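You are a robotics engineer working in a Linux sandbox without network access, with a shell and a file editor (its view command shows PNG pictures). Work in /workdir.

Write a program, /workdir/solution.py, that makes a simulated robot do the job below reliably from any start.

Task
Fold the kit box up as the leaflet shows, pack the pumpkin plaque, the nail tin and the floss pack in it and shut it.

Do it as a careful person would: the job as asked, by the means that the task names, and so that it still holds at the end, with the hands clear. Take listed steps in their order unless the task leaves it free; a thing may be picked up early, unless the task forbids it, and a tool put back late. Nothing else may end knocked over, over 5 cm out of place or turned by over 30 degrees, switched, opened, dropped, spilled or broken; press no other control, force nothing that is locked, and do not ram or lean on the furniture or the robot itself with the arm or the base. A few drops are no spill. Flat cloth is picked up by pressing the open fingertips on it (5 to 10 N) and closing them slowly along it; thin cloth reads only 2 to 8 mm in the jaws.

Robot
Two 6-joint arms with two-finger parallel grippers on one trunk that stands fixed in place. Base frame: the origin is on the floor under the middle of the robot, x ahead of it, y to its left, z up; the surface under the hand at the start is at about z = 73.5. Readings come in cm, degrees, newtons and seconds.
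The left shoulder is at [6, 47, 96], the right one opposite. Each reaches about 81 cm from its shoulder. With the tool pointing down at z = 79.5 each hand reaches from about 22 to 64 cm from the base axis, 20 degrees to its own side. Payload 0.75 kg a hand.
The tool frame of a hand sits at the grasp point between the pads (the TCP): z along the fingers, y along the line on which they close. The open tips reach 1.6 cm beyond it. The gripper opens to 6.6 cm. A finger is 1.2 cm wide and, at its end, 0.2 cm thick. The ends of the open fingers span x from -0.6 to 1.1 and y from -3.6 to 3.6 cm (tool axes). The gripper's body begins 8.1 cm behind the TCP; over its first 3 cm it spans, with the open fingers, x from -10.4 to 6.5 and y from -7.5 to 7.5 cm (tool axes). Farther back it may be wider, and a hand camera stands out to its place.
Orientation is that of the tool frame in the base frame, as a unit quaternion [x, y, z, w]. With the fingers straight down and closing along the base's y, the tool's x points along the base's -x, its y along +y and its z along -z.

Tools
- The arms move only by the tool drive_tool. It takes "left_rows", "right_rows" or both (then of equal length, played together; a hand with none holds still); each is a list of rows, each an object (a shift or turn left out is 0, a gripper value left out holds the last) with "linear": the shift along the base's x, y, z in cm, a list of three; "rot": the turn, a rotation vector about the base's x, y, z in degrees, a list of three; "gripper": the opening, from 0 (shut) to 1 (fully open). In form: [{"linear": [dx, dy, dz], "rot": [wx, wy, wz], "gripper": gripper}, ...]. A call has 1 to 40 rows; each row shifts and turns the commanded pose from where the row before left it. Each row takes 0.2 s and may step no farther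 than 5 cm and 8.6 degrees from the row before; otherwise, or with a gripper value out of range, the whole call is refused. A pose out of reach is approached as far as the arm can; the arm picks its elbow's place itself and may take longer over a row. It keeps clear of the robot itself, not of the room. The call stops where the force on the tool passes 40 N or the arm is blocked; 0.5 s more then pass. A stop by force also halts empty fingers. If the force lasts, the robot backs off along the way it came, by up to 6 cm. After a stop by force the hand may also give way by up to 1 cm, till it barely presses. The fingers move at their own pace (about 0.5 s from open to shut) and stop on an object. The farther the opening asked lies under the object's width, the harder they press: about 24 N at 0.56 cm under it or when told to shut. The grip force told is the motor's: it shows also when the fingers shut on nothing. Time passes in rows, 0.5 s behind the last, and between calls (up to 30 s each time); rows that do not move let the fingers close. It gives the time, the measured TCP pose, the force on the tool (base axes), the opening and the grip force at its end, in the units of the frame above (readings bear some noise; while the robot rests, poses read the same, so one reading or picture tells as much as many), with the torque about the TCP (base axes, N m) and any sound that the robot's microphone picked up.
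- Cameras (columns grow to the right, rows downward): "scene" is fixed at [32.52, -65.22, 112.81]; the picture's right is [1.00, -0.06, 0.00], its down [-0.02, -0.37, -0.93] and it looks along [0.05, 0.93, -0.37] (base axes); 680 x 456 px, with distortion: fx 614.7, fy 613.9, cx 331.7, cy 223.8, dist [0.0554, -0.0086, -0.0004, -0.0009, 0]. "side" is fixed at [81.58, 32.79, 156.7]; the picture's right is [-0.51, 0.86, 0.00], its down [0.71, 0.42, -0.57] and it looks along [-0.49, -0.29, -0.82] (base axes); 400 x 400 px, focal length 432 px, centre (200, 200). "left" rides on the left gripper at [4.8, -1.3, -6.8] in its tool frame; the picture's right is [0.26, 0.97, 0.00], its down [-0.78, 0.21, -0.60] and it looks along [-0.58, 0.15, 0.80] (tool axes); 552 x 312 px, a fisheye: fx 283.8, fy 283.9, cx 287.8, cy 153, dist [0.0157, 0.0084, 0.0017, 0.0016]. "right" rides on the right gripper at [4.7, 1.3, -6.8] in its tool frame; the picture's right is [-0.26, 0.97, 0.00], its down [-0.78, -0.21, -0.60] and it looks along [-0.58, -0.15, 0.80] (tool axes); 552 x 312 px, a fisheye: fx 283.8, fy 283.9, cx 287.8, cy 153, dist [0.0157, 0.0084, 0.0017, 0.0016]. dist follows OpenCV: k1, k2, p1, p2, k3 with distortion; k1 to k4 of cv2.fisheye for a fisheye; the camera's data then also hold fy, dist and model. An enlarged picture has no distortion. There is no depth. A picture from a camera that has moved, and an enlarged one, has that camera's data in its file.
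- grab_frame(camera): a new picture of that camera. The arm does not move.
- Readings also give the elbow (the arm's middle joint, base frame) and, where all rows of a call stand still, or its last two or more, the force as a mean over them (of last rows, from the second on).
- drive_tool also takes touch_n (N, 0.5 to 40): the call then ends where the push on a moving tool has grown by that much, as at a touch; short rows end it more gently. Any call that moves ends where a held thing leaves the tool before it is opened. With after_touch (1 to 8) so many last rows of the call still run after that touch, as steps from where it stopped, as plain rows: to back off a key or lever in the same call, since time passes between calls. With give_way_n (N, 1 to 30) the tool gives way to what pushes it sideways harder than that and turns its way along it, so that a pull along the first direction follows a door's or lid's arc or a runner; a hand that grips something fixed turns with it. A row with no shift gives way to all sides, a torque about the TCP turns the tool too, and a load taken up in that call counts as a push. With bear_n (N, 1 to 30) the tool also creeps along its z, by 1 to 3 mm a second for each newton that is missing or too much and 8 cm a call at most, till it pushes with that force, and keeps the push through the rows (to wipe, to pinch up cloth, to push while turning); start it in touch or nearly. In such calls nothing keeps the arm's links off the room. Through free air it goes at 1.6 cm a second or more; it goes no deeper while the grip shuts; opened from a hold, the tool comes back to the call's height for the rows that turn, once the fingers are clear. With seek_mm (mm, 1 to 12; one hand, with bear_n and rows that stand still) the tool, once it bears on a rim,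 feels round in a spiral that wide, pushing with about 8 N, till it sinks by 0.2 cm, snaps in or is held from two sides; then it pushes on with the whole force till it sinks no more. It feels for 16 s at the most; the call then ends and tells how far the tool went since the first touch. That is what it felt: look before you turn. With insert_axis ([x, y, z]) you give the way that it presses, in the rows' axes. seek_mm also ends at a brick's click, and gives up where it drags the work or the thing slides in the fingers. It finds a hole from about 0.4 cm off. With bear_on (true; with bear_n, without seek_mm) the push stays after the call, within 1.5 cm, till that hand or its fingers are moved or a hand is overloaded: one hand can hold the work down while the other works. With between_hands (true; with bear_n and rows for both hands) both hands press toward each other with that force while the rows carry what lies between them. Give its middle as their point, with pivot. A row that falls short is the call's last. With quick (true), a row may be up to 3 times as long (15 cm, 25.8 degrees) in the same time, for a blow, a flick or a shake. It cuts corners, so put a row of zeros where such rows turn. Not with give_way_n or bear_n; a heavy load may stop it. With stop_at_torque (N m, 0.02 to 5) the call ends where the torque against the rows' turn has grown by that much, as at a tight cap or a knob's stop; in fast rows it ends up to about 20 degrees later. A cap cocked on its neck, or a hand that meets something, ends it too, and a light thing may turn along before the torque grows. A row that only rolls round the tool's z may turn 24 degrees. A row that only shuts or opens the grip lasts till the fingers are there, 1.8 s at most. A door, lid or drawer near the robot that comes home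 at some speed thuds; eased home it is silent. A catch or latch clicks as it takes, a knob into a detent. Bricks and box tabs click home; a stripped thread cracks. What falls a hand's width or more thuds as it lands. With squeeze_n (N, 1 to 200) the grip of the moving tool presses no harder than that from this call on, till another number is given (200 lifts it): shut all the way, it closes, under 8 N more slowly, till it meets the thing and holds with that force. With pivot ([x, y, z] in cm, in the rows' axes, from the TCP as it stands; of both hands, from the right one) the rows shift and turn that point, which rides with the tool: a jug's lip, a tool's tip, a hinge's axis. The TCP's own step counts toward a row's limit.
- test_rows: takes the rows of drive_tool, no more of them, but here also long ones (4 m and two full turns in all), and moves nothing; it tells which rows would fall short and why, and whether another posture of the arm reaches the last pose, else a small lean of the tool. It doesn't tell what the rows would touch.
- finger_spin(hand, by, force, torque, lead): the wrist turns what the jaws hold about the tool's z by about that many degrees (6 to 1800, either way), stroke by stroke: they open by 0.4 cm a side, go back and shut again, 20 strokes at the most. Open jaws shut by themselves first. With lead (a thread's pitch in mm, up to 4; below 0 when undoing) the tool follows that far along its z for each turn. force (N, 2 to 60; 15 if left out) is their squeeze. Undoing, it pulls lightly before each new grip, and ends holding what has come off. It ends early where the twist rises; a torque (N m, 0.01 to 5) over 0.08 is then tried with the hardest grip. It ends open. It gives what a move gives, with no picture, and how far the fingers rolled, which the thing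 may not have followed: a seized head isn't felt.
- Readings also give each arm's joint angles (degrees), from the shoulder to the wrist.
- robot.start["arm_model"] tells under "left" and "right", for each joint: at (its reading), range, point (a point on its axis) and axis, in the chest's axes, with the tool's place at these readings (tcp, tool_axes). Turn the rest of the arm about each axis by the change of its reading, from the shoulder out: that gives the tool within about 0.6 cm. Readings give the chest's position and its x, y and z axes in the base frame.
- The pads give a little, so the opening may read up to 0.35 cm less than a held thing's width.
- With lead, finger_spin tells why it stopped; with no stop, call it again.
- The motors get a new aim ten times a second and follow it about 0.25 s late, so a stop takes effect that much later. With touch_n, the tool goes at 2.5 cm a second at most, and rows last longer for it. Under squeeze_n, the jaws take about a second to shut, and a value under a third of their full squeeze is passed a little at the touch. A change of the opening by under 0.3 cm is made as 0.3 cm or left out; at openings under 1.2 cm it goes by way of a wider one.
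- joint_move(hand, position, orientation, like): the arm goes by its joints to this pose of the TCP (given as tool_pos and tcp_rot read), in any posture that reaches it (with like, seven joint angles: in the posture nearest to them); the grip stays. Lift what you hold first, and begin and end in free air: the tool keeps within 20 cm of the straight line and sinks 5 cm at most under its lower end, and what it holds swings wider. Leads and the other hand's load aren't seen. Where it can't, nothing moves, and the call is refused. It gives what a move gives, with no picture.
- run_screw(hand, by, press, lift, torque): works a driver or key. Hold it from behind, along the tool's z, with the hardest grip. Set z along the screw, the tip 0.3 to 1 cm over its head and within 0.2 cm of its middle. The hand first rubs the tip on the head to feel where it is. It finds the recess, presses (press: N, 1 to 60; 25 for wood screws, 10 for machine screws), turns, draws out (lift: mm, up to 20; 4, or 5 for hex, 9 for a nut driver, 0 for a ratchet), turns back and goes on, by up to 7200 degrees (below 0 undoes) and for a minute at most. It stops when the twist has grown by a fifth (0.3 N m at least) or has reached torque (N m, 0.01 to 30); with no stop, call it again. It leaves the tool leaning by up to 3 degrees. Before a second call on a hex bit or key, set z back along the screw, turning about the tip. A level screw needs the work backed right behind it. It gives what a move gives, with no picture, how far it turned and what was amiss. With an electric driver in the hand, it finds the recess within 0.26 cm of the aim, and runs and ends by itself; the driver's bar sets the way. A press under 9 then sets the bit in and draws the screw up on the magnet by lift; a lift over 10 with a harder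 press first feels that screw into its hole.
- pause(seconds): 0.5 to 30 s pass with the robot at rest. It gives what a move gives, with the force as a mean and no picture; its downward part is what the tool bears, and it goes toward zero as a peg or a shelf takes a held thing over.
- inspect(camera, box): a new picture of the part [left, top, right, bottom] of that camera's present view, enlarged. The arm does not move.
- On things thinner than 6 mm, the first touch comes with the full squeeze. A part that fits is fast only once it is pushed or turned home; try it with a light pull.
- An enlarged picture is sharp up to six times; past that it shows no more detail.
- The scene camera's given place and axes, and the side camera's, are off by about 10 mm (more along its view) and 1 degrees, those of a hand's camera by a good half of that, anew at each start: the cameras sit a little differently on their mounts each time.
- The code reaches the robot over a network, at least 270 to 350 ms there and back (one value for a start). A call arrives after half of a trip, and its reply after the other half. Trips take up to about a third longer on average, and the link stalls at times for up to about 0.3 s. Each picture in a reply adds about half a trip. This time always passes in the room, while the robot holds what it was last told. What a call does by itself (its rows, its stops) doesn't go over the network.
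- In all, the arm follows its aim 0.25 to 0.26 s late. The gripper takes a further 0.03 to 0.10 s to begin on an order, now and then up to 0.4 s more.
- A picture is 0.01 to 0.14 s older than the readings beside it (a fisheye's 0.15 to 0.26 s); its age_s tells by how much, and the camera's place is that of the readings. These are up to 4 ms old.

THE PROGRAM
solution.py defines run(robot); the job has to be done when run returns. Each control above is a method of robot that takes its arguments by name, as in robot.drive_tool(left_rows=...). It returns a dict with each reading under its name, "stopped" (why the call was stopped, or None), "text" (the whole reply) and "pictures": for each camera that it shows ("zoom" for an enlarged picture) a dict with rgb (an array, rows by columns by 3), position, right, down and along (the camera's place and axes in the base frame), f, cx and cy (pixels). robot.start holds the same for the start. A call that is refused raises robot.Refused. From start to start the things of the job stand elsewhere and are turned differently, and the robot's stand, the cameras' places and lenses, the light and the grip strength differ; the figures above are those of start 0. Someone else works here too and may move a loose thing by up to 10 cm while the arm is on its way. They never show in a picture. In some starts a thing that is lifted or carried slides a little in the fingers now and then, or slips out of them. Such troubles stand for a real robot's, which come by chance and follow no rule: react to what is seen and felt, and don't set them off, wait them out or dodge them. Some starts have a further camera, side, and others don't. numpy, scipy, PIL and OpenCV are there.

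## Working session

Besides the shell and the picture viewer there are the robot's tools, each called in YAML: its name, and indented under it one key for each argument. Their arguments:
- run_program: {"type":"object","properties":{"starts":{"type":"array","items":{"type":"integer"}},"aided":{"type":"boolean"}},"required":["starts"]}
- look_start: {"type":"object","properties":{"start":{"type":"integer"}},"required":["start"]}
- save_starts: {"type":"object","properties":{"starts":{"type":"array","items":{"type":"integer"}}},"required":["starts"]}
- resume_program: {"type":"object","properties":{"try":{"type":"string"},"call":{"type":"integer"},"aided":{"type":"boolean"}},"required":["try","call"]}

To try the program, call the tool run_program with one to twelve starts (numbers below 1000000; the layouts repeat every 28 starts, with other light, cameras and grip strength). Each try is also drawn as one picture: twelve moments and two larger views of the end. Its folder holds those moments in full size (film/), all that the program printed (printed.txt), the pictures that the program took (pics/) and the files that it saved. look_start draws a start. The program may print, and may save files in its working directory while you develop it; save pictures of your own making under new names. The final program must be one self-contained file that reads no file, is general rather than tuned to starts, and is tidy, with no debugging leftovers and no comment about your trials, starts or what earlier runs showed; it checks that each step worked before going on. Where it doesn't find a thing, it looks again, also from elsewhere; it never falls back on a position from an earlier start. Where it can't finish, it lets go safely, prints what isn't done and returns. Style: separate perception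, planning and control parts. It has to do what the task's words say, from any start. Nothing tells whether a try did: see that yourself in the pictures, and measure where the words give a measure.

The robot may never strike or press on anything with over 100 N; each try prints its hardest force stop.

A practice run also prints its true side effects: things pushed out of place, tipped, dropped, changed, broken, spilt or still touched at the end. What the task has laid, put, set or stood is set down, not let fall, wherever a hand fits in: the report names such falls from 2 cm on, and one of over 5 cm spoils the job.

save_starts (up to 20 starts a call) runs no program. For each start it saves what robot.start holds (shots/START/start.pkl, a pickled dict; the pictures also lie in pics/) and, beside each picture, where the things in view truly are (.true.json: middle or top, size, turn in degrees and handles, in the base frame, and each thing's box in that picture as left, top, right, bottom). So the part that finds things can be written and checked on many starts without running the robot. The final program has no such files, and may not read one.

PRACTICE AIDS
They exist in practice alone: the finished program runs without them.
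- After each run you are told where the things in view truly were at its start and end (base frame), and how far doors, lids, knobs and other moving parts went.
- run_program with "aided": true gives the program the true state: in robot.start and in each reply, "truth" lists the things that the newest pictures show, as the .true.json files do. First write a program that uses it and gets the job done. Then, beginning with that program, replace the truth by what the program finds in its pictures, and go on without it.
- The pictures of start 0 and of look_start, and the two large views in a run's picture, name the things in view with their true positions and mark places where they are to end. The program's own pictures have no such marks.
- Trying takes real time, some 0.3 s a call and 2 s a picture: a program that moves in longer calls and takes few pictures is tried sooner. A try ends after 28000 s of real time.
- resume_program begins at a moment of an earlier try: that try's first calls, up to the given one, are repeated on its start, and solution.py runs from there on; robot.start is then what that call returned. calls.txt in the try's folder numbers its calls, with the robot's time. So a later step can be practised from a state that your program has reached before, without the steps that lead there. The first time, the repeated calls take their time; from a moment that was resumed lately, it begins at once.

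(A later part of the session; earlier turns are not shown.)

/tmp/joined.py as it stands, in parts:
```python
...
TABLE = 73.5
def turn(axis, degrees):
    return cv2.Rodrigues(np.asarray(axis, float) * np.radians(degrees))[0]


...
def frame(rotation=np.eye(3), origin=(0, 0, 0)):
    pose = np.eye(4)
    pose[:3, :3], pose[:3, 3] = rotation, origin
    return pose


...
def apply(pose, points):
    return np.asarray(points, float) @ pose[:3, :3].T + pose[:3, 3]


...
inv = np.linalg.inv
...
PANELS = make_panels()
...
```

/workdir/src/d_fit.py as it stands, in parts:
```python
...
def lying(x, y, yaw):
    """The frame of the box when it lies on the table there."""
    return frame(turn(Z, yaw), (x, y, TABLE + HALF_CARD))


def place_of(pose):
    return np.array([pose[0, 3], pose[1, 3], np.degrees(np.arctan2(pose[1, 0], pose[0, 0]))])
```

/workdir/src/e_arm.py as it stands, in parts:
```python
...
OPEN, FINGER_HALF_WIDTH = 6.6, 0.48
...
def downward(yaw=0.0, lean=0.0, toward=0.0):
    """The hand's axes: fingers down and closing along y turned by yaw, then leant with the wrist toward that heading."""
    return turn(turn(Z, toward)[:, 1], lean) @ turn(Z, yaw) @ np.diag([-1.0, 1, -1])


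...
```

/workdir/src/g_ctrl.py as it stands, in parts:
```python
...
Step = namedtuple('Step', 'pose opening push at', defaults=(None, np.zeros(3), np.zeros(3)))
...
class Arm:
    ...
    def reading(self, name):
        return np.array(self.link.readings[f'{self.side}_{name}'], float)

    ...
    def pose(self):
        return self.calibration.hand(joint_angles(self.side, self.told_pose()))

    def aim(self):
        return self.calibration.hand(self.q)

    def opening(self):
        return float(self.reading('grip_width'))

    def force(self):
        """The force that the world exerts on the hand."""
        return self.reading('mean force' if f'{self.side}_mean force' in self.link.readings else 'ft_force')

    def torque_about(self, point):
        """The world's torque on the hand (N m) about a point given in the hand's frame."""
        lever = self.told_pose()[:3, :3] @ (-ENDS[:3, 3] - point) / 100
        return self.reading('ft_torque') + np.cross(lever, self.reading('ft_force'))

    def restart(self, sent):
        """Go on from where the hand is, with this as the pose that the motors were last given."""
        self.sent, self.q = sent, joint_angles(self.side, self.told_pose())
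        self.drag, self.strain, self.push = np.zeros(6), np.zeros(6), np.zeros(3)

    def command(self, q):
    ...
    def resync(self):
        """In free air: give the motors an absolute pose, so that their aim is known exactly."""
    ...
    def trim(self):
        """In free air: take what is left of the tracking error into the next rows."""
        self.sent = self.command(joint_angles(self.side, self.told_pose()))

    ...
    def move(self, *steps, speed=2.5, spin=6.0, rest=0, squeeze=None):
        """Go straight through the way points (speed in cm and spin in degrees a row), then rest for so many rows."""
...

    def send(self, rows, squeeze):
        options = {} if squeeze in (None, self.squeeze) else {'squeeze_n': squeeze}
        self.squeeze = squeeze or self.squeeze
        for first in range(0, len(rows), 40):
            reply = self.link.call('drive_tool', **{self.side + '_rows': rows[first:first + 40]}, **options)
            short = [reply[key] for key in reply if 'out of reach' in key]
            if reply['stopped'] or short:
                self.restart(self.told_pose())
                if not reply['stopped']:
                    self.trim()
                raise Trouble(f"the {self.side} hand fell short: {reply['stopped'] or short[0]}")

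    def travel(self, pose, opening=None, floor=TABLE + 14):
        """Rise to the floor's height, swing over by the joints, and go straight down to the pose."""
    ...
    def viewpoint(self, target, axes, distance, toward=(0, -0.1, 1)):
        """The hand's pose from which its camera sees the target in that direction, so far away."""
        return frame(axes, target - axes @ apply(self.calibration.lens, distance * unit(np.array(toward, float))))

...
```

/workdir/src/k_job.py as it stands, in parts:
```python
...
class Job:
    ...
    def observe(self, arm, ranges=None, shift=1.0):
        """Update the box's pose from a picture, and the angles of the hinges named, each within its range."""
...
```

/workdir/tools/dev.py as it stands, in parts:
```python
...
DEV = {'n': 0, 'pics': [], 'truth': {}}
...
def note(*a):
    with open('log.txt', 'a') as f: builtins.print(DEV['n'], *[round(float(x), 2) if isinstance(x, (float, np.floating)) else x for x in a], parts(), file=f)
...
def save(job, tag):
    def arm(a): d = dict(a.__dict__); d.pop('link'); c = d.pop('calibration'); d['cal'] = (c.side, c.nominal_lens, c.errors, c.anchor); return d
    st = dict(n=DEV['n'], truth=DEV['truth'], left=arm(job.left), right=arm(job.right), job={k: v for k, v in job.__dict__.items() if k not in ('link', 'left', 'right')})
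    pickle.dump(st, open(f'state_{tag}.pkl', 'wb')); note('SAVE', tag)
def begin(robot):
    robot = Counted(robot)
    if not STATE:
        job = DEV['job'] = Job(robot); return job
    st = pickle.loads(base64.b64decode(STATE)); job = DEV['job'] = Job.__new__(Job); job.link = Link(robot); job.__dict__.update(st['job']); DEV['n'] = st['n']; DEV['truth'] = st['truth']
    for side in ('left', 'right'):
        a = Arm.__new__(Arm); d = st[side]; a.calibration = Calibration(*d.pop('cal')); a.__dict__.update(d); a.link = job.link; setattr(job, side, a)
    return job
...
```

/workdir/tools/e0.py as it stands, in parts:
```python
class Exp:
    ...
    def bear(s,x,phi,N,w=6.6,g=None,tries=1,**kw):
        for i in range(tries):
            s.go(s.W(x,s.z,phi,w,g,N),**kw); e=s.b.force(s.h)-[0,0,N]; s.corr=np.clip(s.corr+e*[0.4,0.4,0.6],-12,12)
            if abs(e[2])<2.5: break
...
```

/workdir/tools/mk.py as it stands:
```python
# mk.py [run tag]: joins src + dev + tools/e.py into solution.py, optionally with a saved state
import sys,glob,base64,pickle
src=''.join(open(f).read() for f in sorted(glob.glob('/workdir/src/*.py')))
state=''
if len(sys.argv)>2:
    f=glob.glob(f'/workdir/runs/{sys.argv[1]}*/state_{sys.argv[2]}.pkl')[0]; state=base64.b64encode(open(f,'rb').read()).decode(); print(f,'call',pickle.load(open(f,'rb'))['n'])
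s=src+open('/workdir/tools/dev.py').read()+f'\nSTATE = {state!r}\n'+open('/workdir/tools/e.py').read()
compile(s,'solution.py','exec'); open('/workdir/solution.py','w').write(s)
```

View /workdir/pics/m.png

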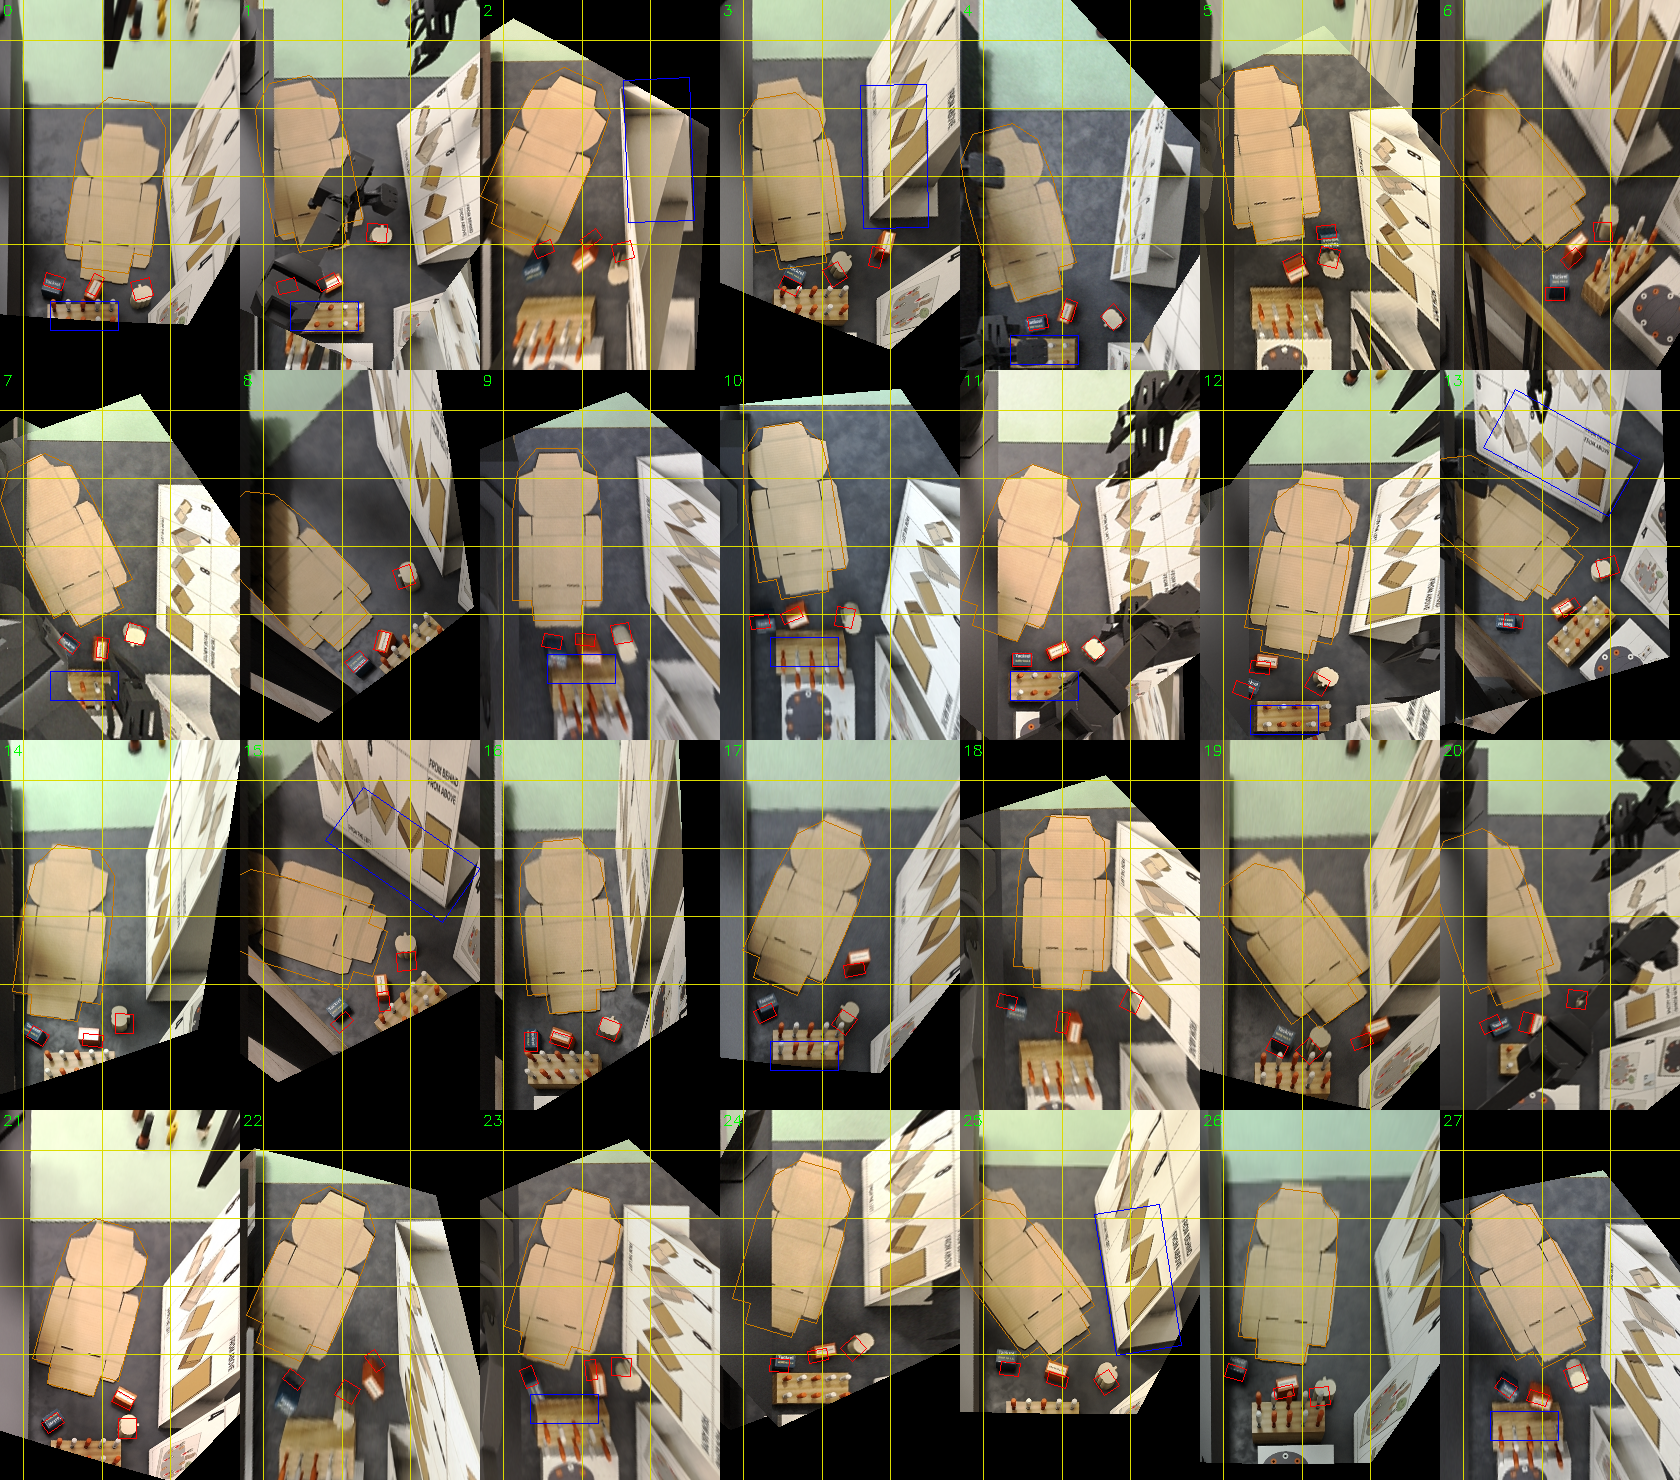

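```bash
cd /workdir && python3 - <<'E'
import re
p='src/g_ctrl.py'; s=open(p).read()
s=s.replace("""        self.drag, self.strain, self.push = np.zeros(6), np.zeros(6), np.zeros(3)
""","""        self.drag, self.strain, self.push, self.excess = np.zeros(6), np.zeros(6), np.zeros(3), np.zeros(3)
""")
s=s.replace("""    def send(self, rows, squeeze):""","""    def bear(self, *steps, **options):
        \"\"\"Move while pressing on something; what the force then reads beyond the push is eased in later steps.\"\"\"
        self.move(*[step._replace(push=step.push + self.excess) for step in steps], **options)
        self.excess = np.clip(self.excess + (0.25, 0.25, 0.6) * (self.force() + steps[-1].push), -12, 12)

    def send(self, rows, squeeze):""")
open(p,'w').write(s)
E
cat > tools/e.py <<'E'
FLOOR = 0.2
class Crease:
    def __init__(self, box, hinge, along=0.0, flip=1):
        panel = PANELS[hinge]
        self.frame = box @ frame(np.column_stack([-panel.outward, np.cross(Z, -panel.outward), Z]), panel.hinge + along * panel.axis)
        self.flip = flip
    def step(self, inset, lean, opening, asked=None, press=0, height=FLOOR, skew=0):
        axes = turn(Y, lean) @ turn(Z, skew) @ turn(X, skew) @ downward(-90 * self.flip)
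        at = np.array([-FINGER_HALF_WIDTH * np.sign(skew), opening / 2, 0]) * self.flip
        return Step(self.frame @ frame(axes, (inset, 0, height) - axes @ at), asked, -press * Z, at)
def sx(a, c, tag, skew=0):
    at = c.step(0,0,a.opening(),skew=skew).at; p = apply(inv(c.frame) @ a.pose(), at); R = (inv(c.frame) @ a.pose())[:3,:3]
    M = a.torque_about(at) @ c.frame[:3,1]
    note(tag, 'in', p[[0,2]].round(2), 'phi', round(np.degrees(np.arctan2(-R[0,2],-R[2,2])),1), 'F', (c.frame[:3,:3].T @ a.force()).round(), 'M', M, 'w', a.opening(), a.reading('grip_force')); return M
def land(a, c, inset, lean, N, opening=OPEN, skew=0):
    a.move(Step(c.step(inset, lean, opening, height=1.2, skew=skew).pose, opening), rest=1, squeeze=200); a.trim(); a.excess *= 0
    a.bear(c.step(inset, lean, opening, skew=skew), c.step(inset, lean, opening, press=N*.5, skew=skew), speed=.6)
def lift(a, c, inset, lean, skew=0):
    w = a.opening(); a.excess *= 0
    a.move(c.step(inset, lean, w, None, 6, skew=skew), *[c.step(inset, lean, x, x, 5, skew=skew) for x in np.arange(w+.5, OPEN+.5, 1).clip(0, OPEN)], c.step(inset, lean, OPEN, OPEN, 0, skew=skew), c.step(inset, lean, OPEN, height=1.5, skew=skew), squeeze=200)
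def scoop(a, c, depth, top=48, N=22, F=15, skew=13):
    inset = 6.1 - depth; S = lambda lean, w, asked=None, n=N: c.step(inset, lean, w, asked, n, skew=skew)
    lean = 0; land(a, c, inset, lean, N, skew=skew); sx(a, c, 'land', skew)
    while lean > -7:
        lean -= .7; a.bear(S(lean, OPEN, n=.7*N), rest=1)
        if sx(a, c, lean, skew) > .4: break
    lean += .7
    a.bear(S(lean, 6.4)); a.bear(S(lean, 6.3, 5.0), rest=5, squeeze=4); sx(a, c, 'light', skew)
    for k in range(6):
        lean -= .3; a.bear(S(lean, 6.3))
        if sx(a, c, 'low', skew) > .4: break
    a.bear(S(lean+1.2, 6.3)); a.bear(S(lean+1.2, 6.3), rest=3, squeeze=F); sx(a, c, 'firm', skew)
    for d in (8, 16, 26, 37, top):
        w = a.opening(); a.bear(S(lean+d, w, w-.8), spin=2.5); sx(a, c, d, skew)
    lift(a, c, inset, lean+top, skew)
def stroke(a, c, inset, way, N=20, F=12):
    land(a, c, inset, 0, N); sx(a, c, 'land')
    for lean, w, asked in way:
        a.bear(c.step(inset, lean, w or a.opening(), asked, N), spin=3, rest=3 if asked else 0, squeeze=F); sx(a, c, lean)
    lift(a, c, inset, lean)
def slide(job, goal):
    a=job.left; R=downward(-90); G=lambda B,z,N=0:Step(B@frame(R,(0,0,z+.15)),OPEN,-N*Z)
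    a.travel(G(job.box,1.5).pose,OPEN); a.trim(); a.move(G(job.box,0),G(job.box,0,12),speed=.7,rest=1)
    job.box=lying(*goal,place_of(job.box)[2]); a.move(G(job.box,0,14),speed=1); a.move(G(job.box,0),G(job.box,3))
def peek(job, target=(0,0,0), ranges=None, att=(0,20,0), d=24):
    a=job.left; a.travel(a.viewpoint(apply(job.box,target),downward(*att),d),OPEN,floor=TABLE+10); return job.observe(a,ranges)
def experiment(job):
    a=job.left; slide(job,(36,18)); peek(job); save(job,'placed')
    for h,flip in(('left side',1),('right side',-1)):
        c=Crease(job.box,h,0,flip); a.travel(c.step(.8,0,OPEN,height=3,skew=13).pose,OPEN,floor=TABLE+10)
        scoop(a,c,5.32); peek(job,ranges={h:(0,60)})
E
python3 tools/mk.py 031 cal
```

```text
/workdir/runs/031_start16/state_cal.pkl call 33
```

resume_program:
  try: "031_start16"
  call: 33
  aided: true

```text
start 16: the program ran to its end; ended at 113 s after 8 calls; force stops 0; side effects: none; picture: runs/032_start16/film.png
truly, at the start (base frame, cm): kit box middle [35.7, 11.0, 73.6], turned 5.0 degrees; pumpkin plaque middle [47.9, -13.1, 74.3], turned -20.0 degrees; kit box inside top [35.7, 11.2, 73.8], turned 5.0 degrees; nail tin middle [25.0, -16.9, 74.3], turned -88.0 degrees; floss pack middle [33.8, -16.2, 74.3], turned 161.0 degrees; kit box left side middle [25.4, 10.2, 73.6], turned to -0.0 degrees (shut 90.0, open 0.0); kit box front wall middle [36.5, 0.7, 73.6], turned to -0.0 degrees (shut 90.0, open 0.0); kit box back wall middle [34.8, 21.3, 73.6], turned to -0.0 degrees (shut 90.0, open 0.0); string pin middle [30.8, -23.6, 75.9], turned -90.0 degrees; kit box right side middle [46.0, 11.9, 73.6], turned to -0.0 degrees (shut 90.0, open 0.0); string pin middle [26.8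, -23.6, 75.9], turned -90.0 degrees; kit box left front ear middle [26.3, -0.1, 73.6], turned to -0.0 degrees (shut 90.0, open 0.0); string pin middle [34.8, -23.6, 75.9], turned -90.0 degrees; kit box wall top middle [36.8, -2.2, 73.6], turned to -0.0 degrees (shut 90.0, open 0.0); kit box left back ear middle [24.6, 20.4, 73.6], turned to 0.0 degrees (shut 90.0, open 0.0); string pin middle [38.8, -23.6, 75.9], turned -90.0 degrees
truly, at the end (base frame, cm): kit box middle [35.6, 16.6, 73.7], turned 5.0 degrees; pumpkin plaque middle [47.9, -13.1, 74.3], turned -20.0 degrees; kit box inside top [35.6, 16.8, 73.8], turned 5.0 degrees; nail tin middle [25.0, -16.9, 74.3], turned -88.0 degrees; floss pack middle [33.8, -16.2, 74.3], turned 161.0 degrees; kit box left side middle [25.4, 15.6, 73.7], turned to 0.0 degrees (shut 90.0, open 0.0); kit box left front ear middle [26.4, 5.4, 73.7], turned to 0.0 degrees (shut 90.0, open 0.0); kit box left back ear middle [24.4, 25.9, 73.7], turned to 0.0 degrees (shut 90.0, open 0.0); kit box front wall middle [36.6, 6.3, 73.7], turned to 0.0 degrees (shut 90.0, open 0.0); kit box back wall middle [34.7, 26.9, 73.7], turned to -0.0 degrees (shut 90.0, open 0.0); kit box wall top middle [36.9, 3.4, 73.7], turned to -0.0 degrees (shut 90.0, open 0.0); kit box inner wall middle [37.2, 0.4, 73.7], turned to -0.0 degrees (shut 90.0, open 0.0); kit box right side middle [45.9, 17.6, 73.7], turned to 0.0 degrees (shut 90.0, open 0.0); kit box left lid wing middle [24.5, 36.1, 73.7], turned to 0.0 degrees (shut 90.0, open 0.0); kit box right front ear middle [46.9, 7.4, 73.7], turned to 0.0 degrees (shut 90.0, open 0.0); kit box right back ear middle [44.9, 27.8, 73.7], turned to 0.0 degrees (shut 90.0, open 0.0)
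truly, parts that move: kit box left side turns from 90 (shut) to 0 (open) degrees: -0 at the start, -0 to -0 on the way, 0 at the end; kit box front wall turns from 90 (shut) to 0 (open) degrees: -0 at the start, -0 to -0 on the way, 0 at the end; kit box back wall turns from 90 (shut) to 0 (open) degrees: -0 at the start, -0 to -0 on the way, -0 at the end; kit box right side turns from 90 (shut) to 0 (open) degrees: -0 at the start, -0 to -0 on the way, 0 at the end; kit box left front ear turns from 90 (shut) to 0 (open) degrees: -0 at the start, -0 to -0 on the way, 0 at the end; kit box wall top turns from 90 (shut) to 0 (open) degrees: -0 at the start, -0 to -0 on the way, -0 at the end; kit box left back ear turns from 90 (shut) to 0 (open) degrees: 0 at the start, 0 to 0 on the way, 0 at the end; kit box right back ear turns from 90 (shut) to 0 (open) degrees: 0 at the start, 0 to 0 on the way, 0 at the end
```

```bash
cd /workdir && tools/lg
```

```text
== 032_start16
39 seen [35.87 16.87 5.49] {} 1.0 292 [35.6,16.6 5]
39 SAVE placed [35.6,16.6 5]
41 ine 758, in run
 try: experiment(job)
 ~~~~~~~~~~^^^^^
 File "solution.py", line 812, in experiment
 scoop(a,c,5.32); peek(job,ranges={h:(0,60)})
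 ~~~~~^^^^^^^^^^
 File "solution.py", line 784, in scoop
 lean = 0; land(a, c, inset, lean, N, skew=skew); sx(a, c, 'land', skew)
 ~~~~^^^^^^^^^^^^^^^^^^^^^^^^^^^^^^^^^
 File "solution.py", line 777, in land
 a.move(Step(c.step(inset, lean, opening, height=1.2, skew=skew).pose, opening), rest=1, squeeze=200); a.trim(); a.excess *= 0
 ^^^^^^^^
AttributeError: 'Arm' object has no attribute 'excess'
 [35.6,16.6 5]
```

```bash
cd /workdir && sed -i "s/a.__dict__.update(d); a.link/a.excess = np.zeros(3); a.__dict__.update(d); a.link/" tools/dev.py && sed -i "s/a=job.left; slide(job,(36,18)); peek(job); save(job,'placed')/a=job.left/" tools/e.py && python3 tools/mk.py 032 placed
```

```text
/workdir/runs/032_start16/state_placed.pkl call 39
```

resume_program:
  try: "032_start16"
  call: 39
  aided: true

```text
start 16: the program ran to its end; ended at 187 s after 42 calls; force stops 0; side effects: none; picture: runs/033_start16/film.png
truly, at the start (base frame, cm): kit box middle [35.7, 11.0, 73.6], turned 5.0 degrees; pumpkin plaque middle [47.9, -13.1, 74.3], turned -20.0 degrees; kit box inside top [35.7, 11.2, 73.8], turned 5.0 degrees; nail tin middle [25.0, -16.9, 74.3], turned -88.0 degrees; floss pack middle [33.8, -16.2, 74.3], turned 161.0 degrees; kit box left side middle [25.4, 10.2, 73.6], turned to -0.0 degrees (shut 90.0, open 0.0); kit box front wall middle [36.5, 0.7, 73.6], turned to -0.0 degrees (shut 90.0, open 0.0); kit box back wall middle [34.8, 21.3, 73.6], turned to -0.0 degrees (shut 90.0, open 0.0); string pin middle [30.8, -23.6, 75.9], turned -90.0 degrees; kit box right side middle [46.0, 11.9, 73.6], turned to -0.0 degrees (shut 90.0, open 0.0); string pin middle [26.8, -23.6, 75.9], turned -90.0 degrees; kit box left front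 ear middle [26.3, -0.1, 73.6], turned to -0.0 degrees (shut 90.0, open 0.0); string pin middle [34.8, -23.6, 75.9], turned -90.0 degrees; kit box wall top middle [36.8, -2.2, 73.6], turned to -0.0 degrees (shut 90.0, open 0.0); kit box left back ear middle [24.6, 20.4, 73.6], turned to 0.0 degrees (shut 90.0, open 0.0); string pin middle [38.8, -23.6, 75.9], turned -90.0 degrees
truly, at the end (base frame, cm): kit box middle [36.3, 16.9, 73.7], turned 6.0 degrees; pumpkin plaque middle [47.9, -13.1, 74.3], turned -20.0 degrees; kit box inside top [36.3, 17.1, 73.8], turned 6.0 degrees; nail tin middle [25.0, -16.9, 74.3], turned -88.0 degrees; floss pack middle [33.8, -16.2, 74.3], turned 161.0 degrees; kit box left side middle [26.1, 15.8, 73.7], turned to 0.2 degrees (shut 90.0, open 0.0); kit box front wall middle [37.4, 6.7, 73.7], turned to 0.2 degrees (shut 90.0, open 0.0); kit box left front ear middle [27.2, 5.6, 73.7], turned to 0.1 degrees (shut 90.0, open 0.0); kit box wall top middle [37.8, 3.7, 73.7], turned to -0.1 degrees (shut 90.0, open 0.0); kit box back wall middle [35.2, 27.2, 73.7], turned to -0.0 degrees (shut 90.0, open 0.0); kit box right side middle [46.6, 18.1, 73.7], turned to 0.1 degrees (shut 90.0, open 0.0); kit box left back ear middle [25.0, 26.0, 73.7], turned to 0.9 degrees (shut 90.0, open 0.0); kit box inner wall middle [38.1, 0.8, 73.7], turned to -0.1 degrees (shut 90.0, open 0.0); kit box right front ear middle [47.7, 7.9, 73.7], turned to 0.0 degrees (shut 90.0, open 0.0); kit box right back ear middle [45.4, 28.2, 73.7], turned to 0.9 degrees (shut 90.0, open 0.0); string pin middle [34.8, -28.4, 75.9], turned -90.0 degrees
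truly, parts that move: kit box left side turns from 90 (shut) to 0 (open) degrees: -0 at the start, -0 to 0.6 on the way, 0.2 at the end; kit box front wall turns from 90 (shut) to 0 (open) degrees: -0 at the start, -0 to 0.3 on the way, 0.2 at the end; kit box back wall turns from 90 (shut) to 0 (open) degrees: -0 at the start, -0 to -0 on the way, -0 at the end; kit box right side turns from 90 (shut) to 0 (open) degrees: -0 at the start, -0 to 8 on the way, 0.1 at the end; kit box left front ear turns from 90 (shut) to 0 (open) degrees: -0 at the start, -0 to 0.1 on the way, 0.1 at the end; kit box wall top turns from 90 (shut) to 0 (open) degrees: -0 at the start, -0.1 to -0 on the way, -0.1 at the end; kit box left back ear turns from 90 (shut) to 0 (open) degrees: 0 at the start, 0 to 0.9 on the way, 0.9 at the end; kit box lid turns from 90 (shut) to 0 (open) degrees: 0 at the start, 0 to 0 on the way, -0 at the end
```

```bash
cd /workdir && tools/lg; wc -l runs/032*/calls.txt; head -3 runs/032*/calls.txt;  tail -3 runs/032*/calls.txt
```

```text
== 033_start16
42 land in [0.72 0.22] phi 3.0 F [-0 1 18] M 0.05 w 6.59 0.0 [35.6,16.6 5]
43 -0.7 in [0.73 0.22] phi 2.8 F [0 -1 12] M -0.01 w 6.59 0.1 [35.6,16.6 5]
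44 -1.4 in [0.72 0.22] phi 2.0 F [1 -2 10] M -0.0 w 6.59 0.0 [35.6,16.6 5]
45 -2.1 in [0.74 0.22] phi 1.0 F [1 -1 13] M 0.05 w 6.59 0.0 [35.6,16.6 5]
46 -2.8 in [0.73 0.22] phi 0.9 F [0 -1 15] M 0.09 w 6.59 0.0 [35.6,16.6 5]
47 -3.5 in [0.74 0.28] phi 0.1 F [3 -1 15] M 1.08 w 6.58 0.1 [35.6,16.6 5]
49 light in [0.61 0.21] phi 0.7 F [-2 2 21] M 0.4 w 6.4 4.5 [35.6,16.6 6]
50 low in [0.61 0.21] phi 0.6 F [1 -1 25] M 0.76 w 6.38 4.2 [35.5,16.6 6]
52 firm in [0.62 0.21] phi 1.3 F [-0 0 25] M -0.03 w 6.27 15.7 [35.5,16.6 6]
53 8 in [0.11 0.19] phi 8.0 F [-1 2 21] M -0.04 w 5.46 0.1 [36.1,16.7 6]
54 16 in [0.01 0.2 ] phi 16.0 F [-2 3 22] M -0.08 w 4.58 0.0 [36.0,16.7 6]
55 26 in [-0.03 0.24] phi 26.1 F [-2 2 21] M -0.13 w 3.68 0.1 [36.0,16.7 6]
56 37 in [-0.09 0.24] phi 36.7 F [-3 1 21] M -0.13 w 2.69 0.1 [35.9,16.7 6]
57 48 in [-0.22 0.27] phi 48.1 F [-3 4 23] M -0.12 w 1.62 0.0 [35.7,16.7 6]
60 seen [36.78 17.08 5.92] {'left side': (1.9)} 1.0 317 [36.6,16.9 6]
63 land in [0.83 0.11] phi 3.1 F [-0 1 18] M -0.1 w 6.59 0.1 [36.6,16.9 6]
64 -0.7 in [0.84 0.13] phi 2.5 F [2 -2 13] M 0.05 w 6.59 0.1 [36.6,16.9 6]
65 -1.4 in [0.85 0.13] phi 1.6 F [1 -2 17] M 0.16 w 6.59 0.0 [36.6,16.9 6]
66 -2.1 in [0.84 0.12] phi 0.9 F [3 -1 17] M 0.11 w 6.59 0.1 [36.6,16.9 6]
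67 -2.8 in [0.83 0.13] phi 0.6 F [2 -3 16] M 0.71 w 6.59 0.1 [36.6,16.9 6]
69 light in [0.87 0.13] phi 1.0 F [-1 2 24] M 0.01 w 6.14 3.7 [36.5,16.9 6]
70 low in [0.87 0.13] phi 0.7 F [3 -3 24] M 0.2 w 6.14 3.8 [36.5,16.9 6]
71 low in [0.86 0.13] phi 0.4 F [4 -2 23] M 0.9 w 6.14 3.6 [36.5,16.9 6]
73 firm in [0.87 0.13] phi 1.5 F [-1 0 28] M -0.13 w 6.1 16.1 [36.5,16.9 6]
74 8 in [0.57 0.16] phi 8.2 F [-5 3 16] M -0.27 w 5.65 7.9 [36.4,16.9 6 rs=8]
75 16 in [0.33 0.16] phi 16.3 F [-4 3 16] M -0.11 w 4.77 0.0 [36.3,17.0 6]
76 26 in [0.28 0.18] phi 26.3 F [-6 6 14] M -0.07 w 3.84 0.0 [36.3,17.0 6]
77 37 in [0.25 0.24] phi 36.6 F [-3 1 27] M -0.08 w 2.8 0.0 [36.4,17.1 6]
78 48 in [0.28 0.25] phi 47.8 F [-1 -0 29] M -0.09 w 2.13 0.2 [36.4,17.1 6]
81 seen [36.47 17.19 6.31] {'right side': (72.3)} 0.93 264 [36.3,16.9 6]
41 runs/032_start16/calls.txt
1 0.9 s joint_move
2 2.0 s joint_move
3 5.1 s drive_tool
39 106.6 s grab_frame
40 112.0 s drive_tool
41 113.3 s drive_tool
```

```bash
cd /workdir && python3 - <<'E'
s=open('tools/e.py').read()
i=s.index('def scoop'); j=s.index('def stroke')
s=s[:i]+'''def ang(h):
    n={'inner':'inner wall','flap':'lid flap','left wing':'left lid wing','right wing':'right lid wing','front':'front wall','top':'wall top','back':'back wall'}.get(h,h)
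    t=DEV['truth'].get('kit box '+n,{}); return round(t.get('now',-99)) if t.get('n',0)>=DEV['n'] else '?'
def scoop(a, c, h, depth, tops=(6,13), N=25, F=12, skew=13):
    inset = 6.15 - depth; S = lambda lean, w, asked=None, n=N: c.step(inset, lean, w, asked, n, skew=skew)
    load = lambda: a.torque_about(S(0, a.opening()).at) @ c.frame[:3,1]
    log=[h,c.flip,skew]
    lean = -1.2; land(a, c, inset, lean, N, skew=skew)
    while lean > -7:
        lean -= .6; a.bear(S(lean, OPEN, n=.7*N), rest=1)
        if load() > .4: break
    log+=[round(lean,1)]
    for k in range(4):
        lean += .8 if k==0 else .3; a.bear(S(lean, OPEN))
        if load() < .2: break
    a.bear(S(lean, 6.3, 5.2), rest=5, squeeze=4); log+=['light',round(lean,1),a.opening()]
    for k in range(6):
        lean -= .4; a.bear(S(lean, 6.3))
        if load() > .5: break
    log+=['low',round(lean,1),a.opening()]
    a.bear(S(lean+2.5, 6.3),spin=1); log+=[ang(h)]; a.bear(S(lean+2.5, 6.3), rest=3, squeeze=F); log+=['firm',a.opening(),round(a.force()[2])]
    for d in tops:
        w = a.opening(); a.bear(S(lean+d, w, w-.7), spin=2.5); log+=['|',ang(h),a.opening(),round(float(a.reading('grip_force'))),round(a.force()[2])]
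    note(*log)
    lift(a, c, inset, lean+d, skew)
'''+s[j:]
i=s.index('def experiment')
s=s[:i]+'''def experiment(job):
    a=job.left
    for h in('left side','right side','flap'):
      for flip in(1,-1):
        for skew in(13,-13,0):
          c=Crease(job.box,h,0,flip); a.travel(c.step(.8,0,OPEN,height=3,skew=skew).pose,OPEN,floor=TABLE+4 if skew<13 else TABLE+10)
          scoop(a,c,h,PANELS[h].depth,skew=skew)
          t=DEV['truth']['kit box']; job.box=lying(t['centre'][0]+.2,t['centre'][1]+.3,t['yaw']+.3)
'''
open('tools/e.py','w').write(s)
E
python3 tools/mk.py 032 placed
```

```text
/workdir/runs/032_start16/state_placed.pkl call 39
```

resume_program:
  try: "032_start16"
  call: 39
  aided: true

```text
start 16: the program ran to its end; ended at 144 s after 22 calls; force stops 0; side effects: kit is still touched; picture: runs/034_start16/film.png
truly, at the start (base frame, cm): kit box middle [35.7, 11.0, 73.6], turned 5.0 degrees; pumpkin plaque middle [47.9, -13.1, 74.3], turned -20.0 degrees; kit box inside top [35.7, 11.2, 73.8], turned 5.0 degrees; nail tin middle [25.0, -16.9, 74.3], turned -88.0 degrees; floss pack middle [33.8, -16.2, 74.3], turned 161.0 degrees; kit box left side middle [25.4, 10.2, 73.6], turned to -0.0 degrees (shut 90.0, open 0.0); kit box front wall middle [36.5, 0.7, 73.6], turned to -0.0 degrees (shut 90.0, open 0.0); kit box back wall middle [34.8, 21.3, 73.6], turned to -0.0 degrees (shut 90.0, open 0.0); string pin middle [30.8, -23.6, 75.9], turned -90.0 degrees; kit box right side middle [46.0, 11.9, 73.6], turned to -0.0 degrees (shut 90.0, open 0.0); string pin middle [26.8, -23.6, 75.9], turned -90.0 degrees; kit box left front ear middle [26.3, -0.1, 73.6], turned to -0.0 degrees (shut 90.0, open 0.0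); string pin middle [34.8, -23.6, 75.9], turned -90.0 degrees; kit box wall top middle [36.8, -2.2, 73.6], turned to -0.0 degrees (shut 90.0, open 0.0); kit box left back ear middle [24.6, 20.4, 73.6], turned to 0.0 degrees (shut 90.0, open 0.0); string pin middle [38.8, -23.6, 75.9], turned -90.0 degrees
truly, at the end (base frame, cm): kit box middle [36.0, 16.6, 73.6], turned 6.0 degrees; pumpkin plaque middle [47.9, -13.1, 74.3], turned -20.0 degrees; kit box inside top [36.0, 16.8, 73.8], turned 6.0 degrees; nail tin middle [25.0, -16.9, 74.3], turned -88.0 degrees; floss pack middle [33.8, -16.2, 74.3], turned 161.0 degrees; kit box left side middle [25.7, 15.5, 73.7], turned to 0.1 degrees (shut 90.0, open 0.0); kit box left back ear middle [24.7, 25.7, 73.7], turned to 0.0 degrees (shut 90.0, open 0.0); kit box left front ear middle [26.8, 5.3, 73.7], turned to 0.0 degrees (shut 90.0, open 0.0); kit box back wall middle [34.9, 26.9, 73.6], turned to 0.0 degrees (shut 90.0, open 0.0); kit box front wall middle [37.1, 6.3, 73.7], turned to 0.0 degrees (shut 90.0, open 0.0); kit box wall top middle [37.4, 3.4, 73.7], turned to -0.0 degrees (shut 90.0, open 0.0); kit box left lid wing middle [24.7, 36.0, 73.7], turned to 0.0 degrees (shut 90.0, open 0.0); kit box inner wall middle [37.7, 0.4, 73.7], turned to -0.0 degrees (shut 90.0, open 0.0); kit box right side middle [46.3, 17.7, 73.7], turned to 0.0 degrees (shut 90.0, open 0.0); kit box lid middle [33.9, 36.6, 73.7], turned to -0.0 degrees (shut 90.0, open 0.0); kit box right back ear middle [45.2, 27.9, 73.7], turned to 0.0 degrees (shut 90.0, open 0.0)
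truly, parts that move: kit box left side turns from 90 (shut) to 0 (open) degrees: -0 at the start, -0 to 14.3 on the way, 0.1 at the end; kit box front wall turns from 90 (shut) to 0 (open) degrees: -0 at the start, -0 to -0 on the way, 0 at the end; kit box back wall turns from 90 (shut) to 0 (open) degrees: -0 at the start, -0 to -0 on the way, 0 at the end; kit box right side turns from 90 (shut) to 0 (open) degrees: -0 at the start, -0 to -0 on the way, 0 at the end; kit box left front ear turns from 90 (shut) to 0 (open) degrees: -0 at the start, -0 to -0 on the way, 0 at the end; kit box wall top turns from 90 (shut) to 0 (open) degrees: -0 at the start, -0 to -0 on the way, -0 at the end; kit box left back ear turns from 90 (shut) to 0 (open) degrees: 0 at the start, 0 to 0 on the way, 0 at the end; kit box right front ear turns from 90 (shut) to 0 (open) degrees: 0 at the start, 0 to 0 on the way, 0 at the end
```

```bash
cd /workdir && tools/lg
```

```text
== 034_start16
54 left side 1 13 -3.0 light -1.9 6.37 low -2.7 6.37 2 firm 6.24 15 | 6 6.22 9 27 | 14 6.18 12 26 [35.6,16.6 5 ls=14]
61 =1)
 ~~~~~~^^^^^^^^^^^^^^^^^^^^^^^^^^^^^^^
 File "solution.py", line 601, in bear
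 self.move(*[step._replace(push=step.push + self.excess) for step in steps], **options)
 ~~~~~~~~~^^^^^^^^^^^^^^^^^^^^^^^^^^^^^^^^^^^^^^^^^^^^^^^^^^^^^^^^^^^^^^^^^^^^^^^^^^^^^
 File "solution.py", line 597, in move
 self.send(rows + [{'linear': [0, 0, 0]}] * rest, squeeze)
 ~~~~~~~~~^^^^^^^^^^^^^^^^^^^^^^^^^^^^^^^^^^^^^^^^^^^^^^^^
 File "solution.py", line 614, in send
 raise Trouble(f"the {self.side} hand fell short: {reply['stopped'] or short[0]}")
<run_path>.Trouble: the left hand fell short: row 1 (row 1: the arm would meet the robot's body; short by 1.3 cm and 2.0 degrees)
 [36.0,16.6 6]
```

```bash
cd /workdir && python3 - <<'E'
s=open('tools/e.py').read()
i=s.index('def experiment')
s=s[:i]+'''def experiment(job):
    a=job.left
    for h in('left side','right side','flap'):
      for flip in(1,-1):
        for skew in(13,-13,0):
          if h=='left side' and skew<0: continue
          try:
            c=Crease(job.box,h,0,flip); a.travel(c.step(.8,0,OPEN,height=3,skew=skew).pose,OPEN,floor=TABLE+4 if skew<13 else TABLE+10)
            scoop(a,c,h,PANELS[h].depth,skew=skew)
          except Trouble as e:
            note(h,flip,skew,str(e)[:90]); a.move(Step(frame(origin=8*Z)@a.aim(),OPEN),squeeze=200); a.resync()
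          t=DEV['truth']['kit box']; job.box=lying(t['centre'][0]+.2,t['centre'][1]+.3,t['yaw']+.3)
'''
open('tools/e.py','w').write(s)
E
python3 tools/mk.py 032 placed
```

```text
/workdir/runs/032_start16/state_placed.pkl call 39
```

resume_program:
  try: "032_start16"
  call: 39
  aided: true

```text
start 16: the program ran to its end; ended at 479 s after 208 calls; force stops 0; side effects: none; picture: runs/035_start16/film.png
truly, at the start (base frame, cm): kit box middle [35.7, 11.0, 73.6], turned 5.0 degrees; pumpkin plaque middle [47.9, -13.1, 74.3], turned -20.0 degrees; kit box inside top [35.7, 11.2, 73.8], turned 5.0 degrees; nail tin middle [25.0, -16.9, 74.3], turned -88.0 degrees; floss pack middle [33.8, -16.2, 74.3], turned 161.0 degrees; kit box left side middle [25.4, 10.2, 73.6], turned to -0.0 degrees (shut 90.0, open 0.0); kit box front wall middle [36.5, 0.7, 73.6], turned to -0.0 degrees (shut 90.0, open 0.0); kit box back wall middle [34.8, 21.3, 73.6], turned to -0.0 degrees (shut 90.0, open 0.0); string pin middle [30.8, -23.6, 75.9], turned -90.0 degrees; kit box right side middle [46.0, 11.9, 73.6], turned to -0.0 degrees (shut 90.0, open 0.0); string pin middle [26.8, -23.6, 75.9], turned -90.0 degrees; kit box left front ear middle [26.3, -0.1, 73.6], turned to -0.0 degrees (shut 90.0, open 0.0); string pin middle [34.8, -23.6, 75.9], turned -90.0 degrees; kit box wall top middle [36.8, -2.2, 73.6], turned to -0.0 degrees (shut 90.0, open 0.0); kit box left back ear middle [24.6, 20.4, 73.6], turned to 0.0 degrees (shut 90.0, open 0.0); string pin middle [38.8, -23.6, 75.9], turned -90.0 degrees
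truly, at the end (base frame, cm): kit box middle [32.7, 15.0, 73.7], turned 4.0 degrees; pumpkin plaque middle [47.9, -13.1, 74.3], turned -20.0 degrees; kit box inside top [32.7, 15.1, 73.8], turned 4.0 degrees; nail tin middle [25.0, -16.9, 74.3], turned -88.0 degrees; floss pack middle [33.8, -16.2, 74.3], turned 161.0 degrees; kit box lid flap middle [30.4, 44.3, 73.9], turned to 6.1 degrees (shut 90.0, open 0.0); kit box lid middle [31.1, 35.0, 73.6], turned to 0.0 degrees (shut 90.0, open 0.0); kit box right lid wing middle [40.3, 36.1, 73.7], turned to 0.1 degrees (shut 90.0, open 0.0); kit box left lid wing middle [21.9, 34.6, 73.7], turned to 0.1 degrees (shut 90.0, open 0.0); kit box back wall middle [31.9, 25.3, 73.7], turned to -0.0 degrees (shut 90.0, open 0.0); kit box right back ear middle [42.1, 26.0, 73.7], turned to 0.1 degrees (shut 90.0, open 0.0); kit box left back ear middle [21.6, 24.4, 73.7], turned to 0.1 degrees (shut 90.0, open 0.0); string pin middle [34.8, -28.4, 75.9], turned -90.0 degrees; string pin middle [30.8, -28.4, 75.9], turned -90.0 degrees; string pin middle [38.8, -28.4, 75.9], turned -90.0 degrees; string pin middle [26.8, -28.4, 75.9], turned -90.0 degrees
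truly, parts that move: kit box left side turns from 90 (shut) to 0 (open) degrees: -0 at the start, -0 to 14.4 on the way, 0 at the end; kit box front wall turns from 90 (shut) to 0 (open) degrees: -0 at the start, -0 to 0.2 on the way, 0.1 at the end; kit box back wall turns from 90 (shut) to 0 (open) degrees: -0 at the start, -0 to -0 on the way, -0 at the end; kit box right side turns from 90 (shut) to 0 (open) degrees: -0 at the start, -0 to 14.6 on the way, 0 at the end; kit box left front ear turns from 90 (shut) to 0 (open) degrees: -0 at the start, -0 to 0.1 on the way, 0 at the end; kit box wall top turns from 90 (shut) to 0 (open) degrees: -0 at the start, -0 to -0 on the way, -0 at the end; kit box left back ear turns from 90 (shut) to 0 (open) degrees: 0 at the start, 0 to 0.1 on the way, 0.1 at the end; kit box right front ear turns from 90 (shut) to 0 (open) degrees: 0 at the start, 0 to 0 on the way, 0 at the end
```

```bash
cd /workdir && tools/lg
```

```text
== 035_start16
53 left side 1 13 -2.4 light -1.6 6.32 low -2.8 6.32 2 firm 6.29 26 | 6 6.27 10 23 | 14 6.22 10 24 [35.6,16.6 5 ls=14]
59 left side 1 0 the left hand fell short: row 1 (row 1: the arm would meet the robot's body; short by 0.3 [36.0,16.7 6]
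74 left side -1 13 -2.4 light -1.6 6.42 low -2.4 6.42 2 firm 6.38 28 | 7 6.37 10 25 | 14 6.32 10 24 [35.8,16.7 6 ls=14]
81 left side -1 0 the left hand fell short: row 1 (row 1: the arm would meet the robot's body; short by 0.3 [36.2,16.8 6]
97 right side 1 13 -2.4 light -1.6 6.1 low -2.8 6.1 2 firm 6.06 28 | 7 6.05 10 19 | 14 6.02 10 25 [36.0,16.9 6 rs=14]
113 right side 1 -13 -3.6 light -2.8 5.92 low -3.6 5.62 3 firm 5.57 28 | 6 5.55 13 17 | 14 5.54 12 23 [35.4,16.9 6 rs=14]
128 right side 1 0 -3.0 light -2.2 5.92 low -3.0 5.94 3 firm 5.89 24 | 7 5.89 12 20 | 15 5.84 11 24 [34.4,17.1 6 rs=15]
143 right side -1 13 -2.4 light -1.6 6.08 low -2.8 6.06 2 firm 6.03 29 | 7 6.02 10 18 | 15 5.97 10 22 [34.0,17.2 6 rs=15]
158 right side -1 -13 -3.0 light -2.2 6.06 low -3.0 6.08 2 firm 6.03 35 | 7 6.02 10 18 | 14 5.98 9 19 [33.5,17.1 5 rs=14]
174 right side -1 0 -3.0 light -2.2 5.94 low -3.4 5.94 2 firm 5.86 34 | 6 5.84 12 14 | 14 5.79 11 20 [33.0,17.3 5 rs=14]
176 flap 1 13 the left hand fell short: row 21 (row 21: the arm would meet the robot's body; short by 1 [32.4,17.4 5]
191 flap 1 -13 the left hand fell short: row 1 (row 1: joint 6 at its end (1 is at the shoulder); short b [32.4,17.4 5 lf=2]
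202 flap 1 0 the left hand fell short: row 1 (row 1: joint 6 at its end (1 is at the shoulder); short b [32.4,17.3 5]
217 flap -1 13 -2.4 light -1.6 6.37 low -2.4 6.35 4 firm 6.19 27 | 9 6.18 12 29 | 18 6.11 10 27 [32.3,17.3 5 lf=18]
231 flap -1 -13 -3.0 light -2.2 6.42 low -2.6 6.42 6 firm 6.34 29 | 12 6.3 10 31 | 22 6.22 10 23 [32.5,16.9 5 lf=22]
246 flap -1 0 -2.4 light -1.6 6.18 low -2.8 5.9 8 firm 5.34 28 | 12 5.31 12 29 | 21 5.26 10 31 [32.5,16.4 5 lf=21]
```

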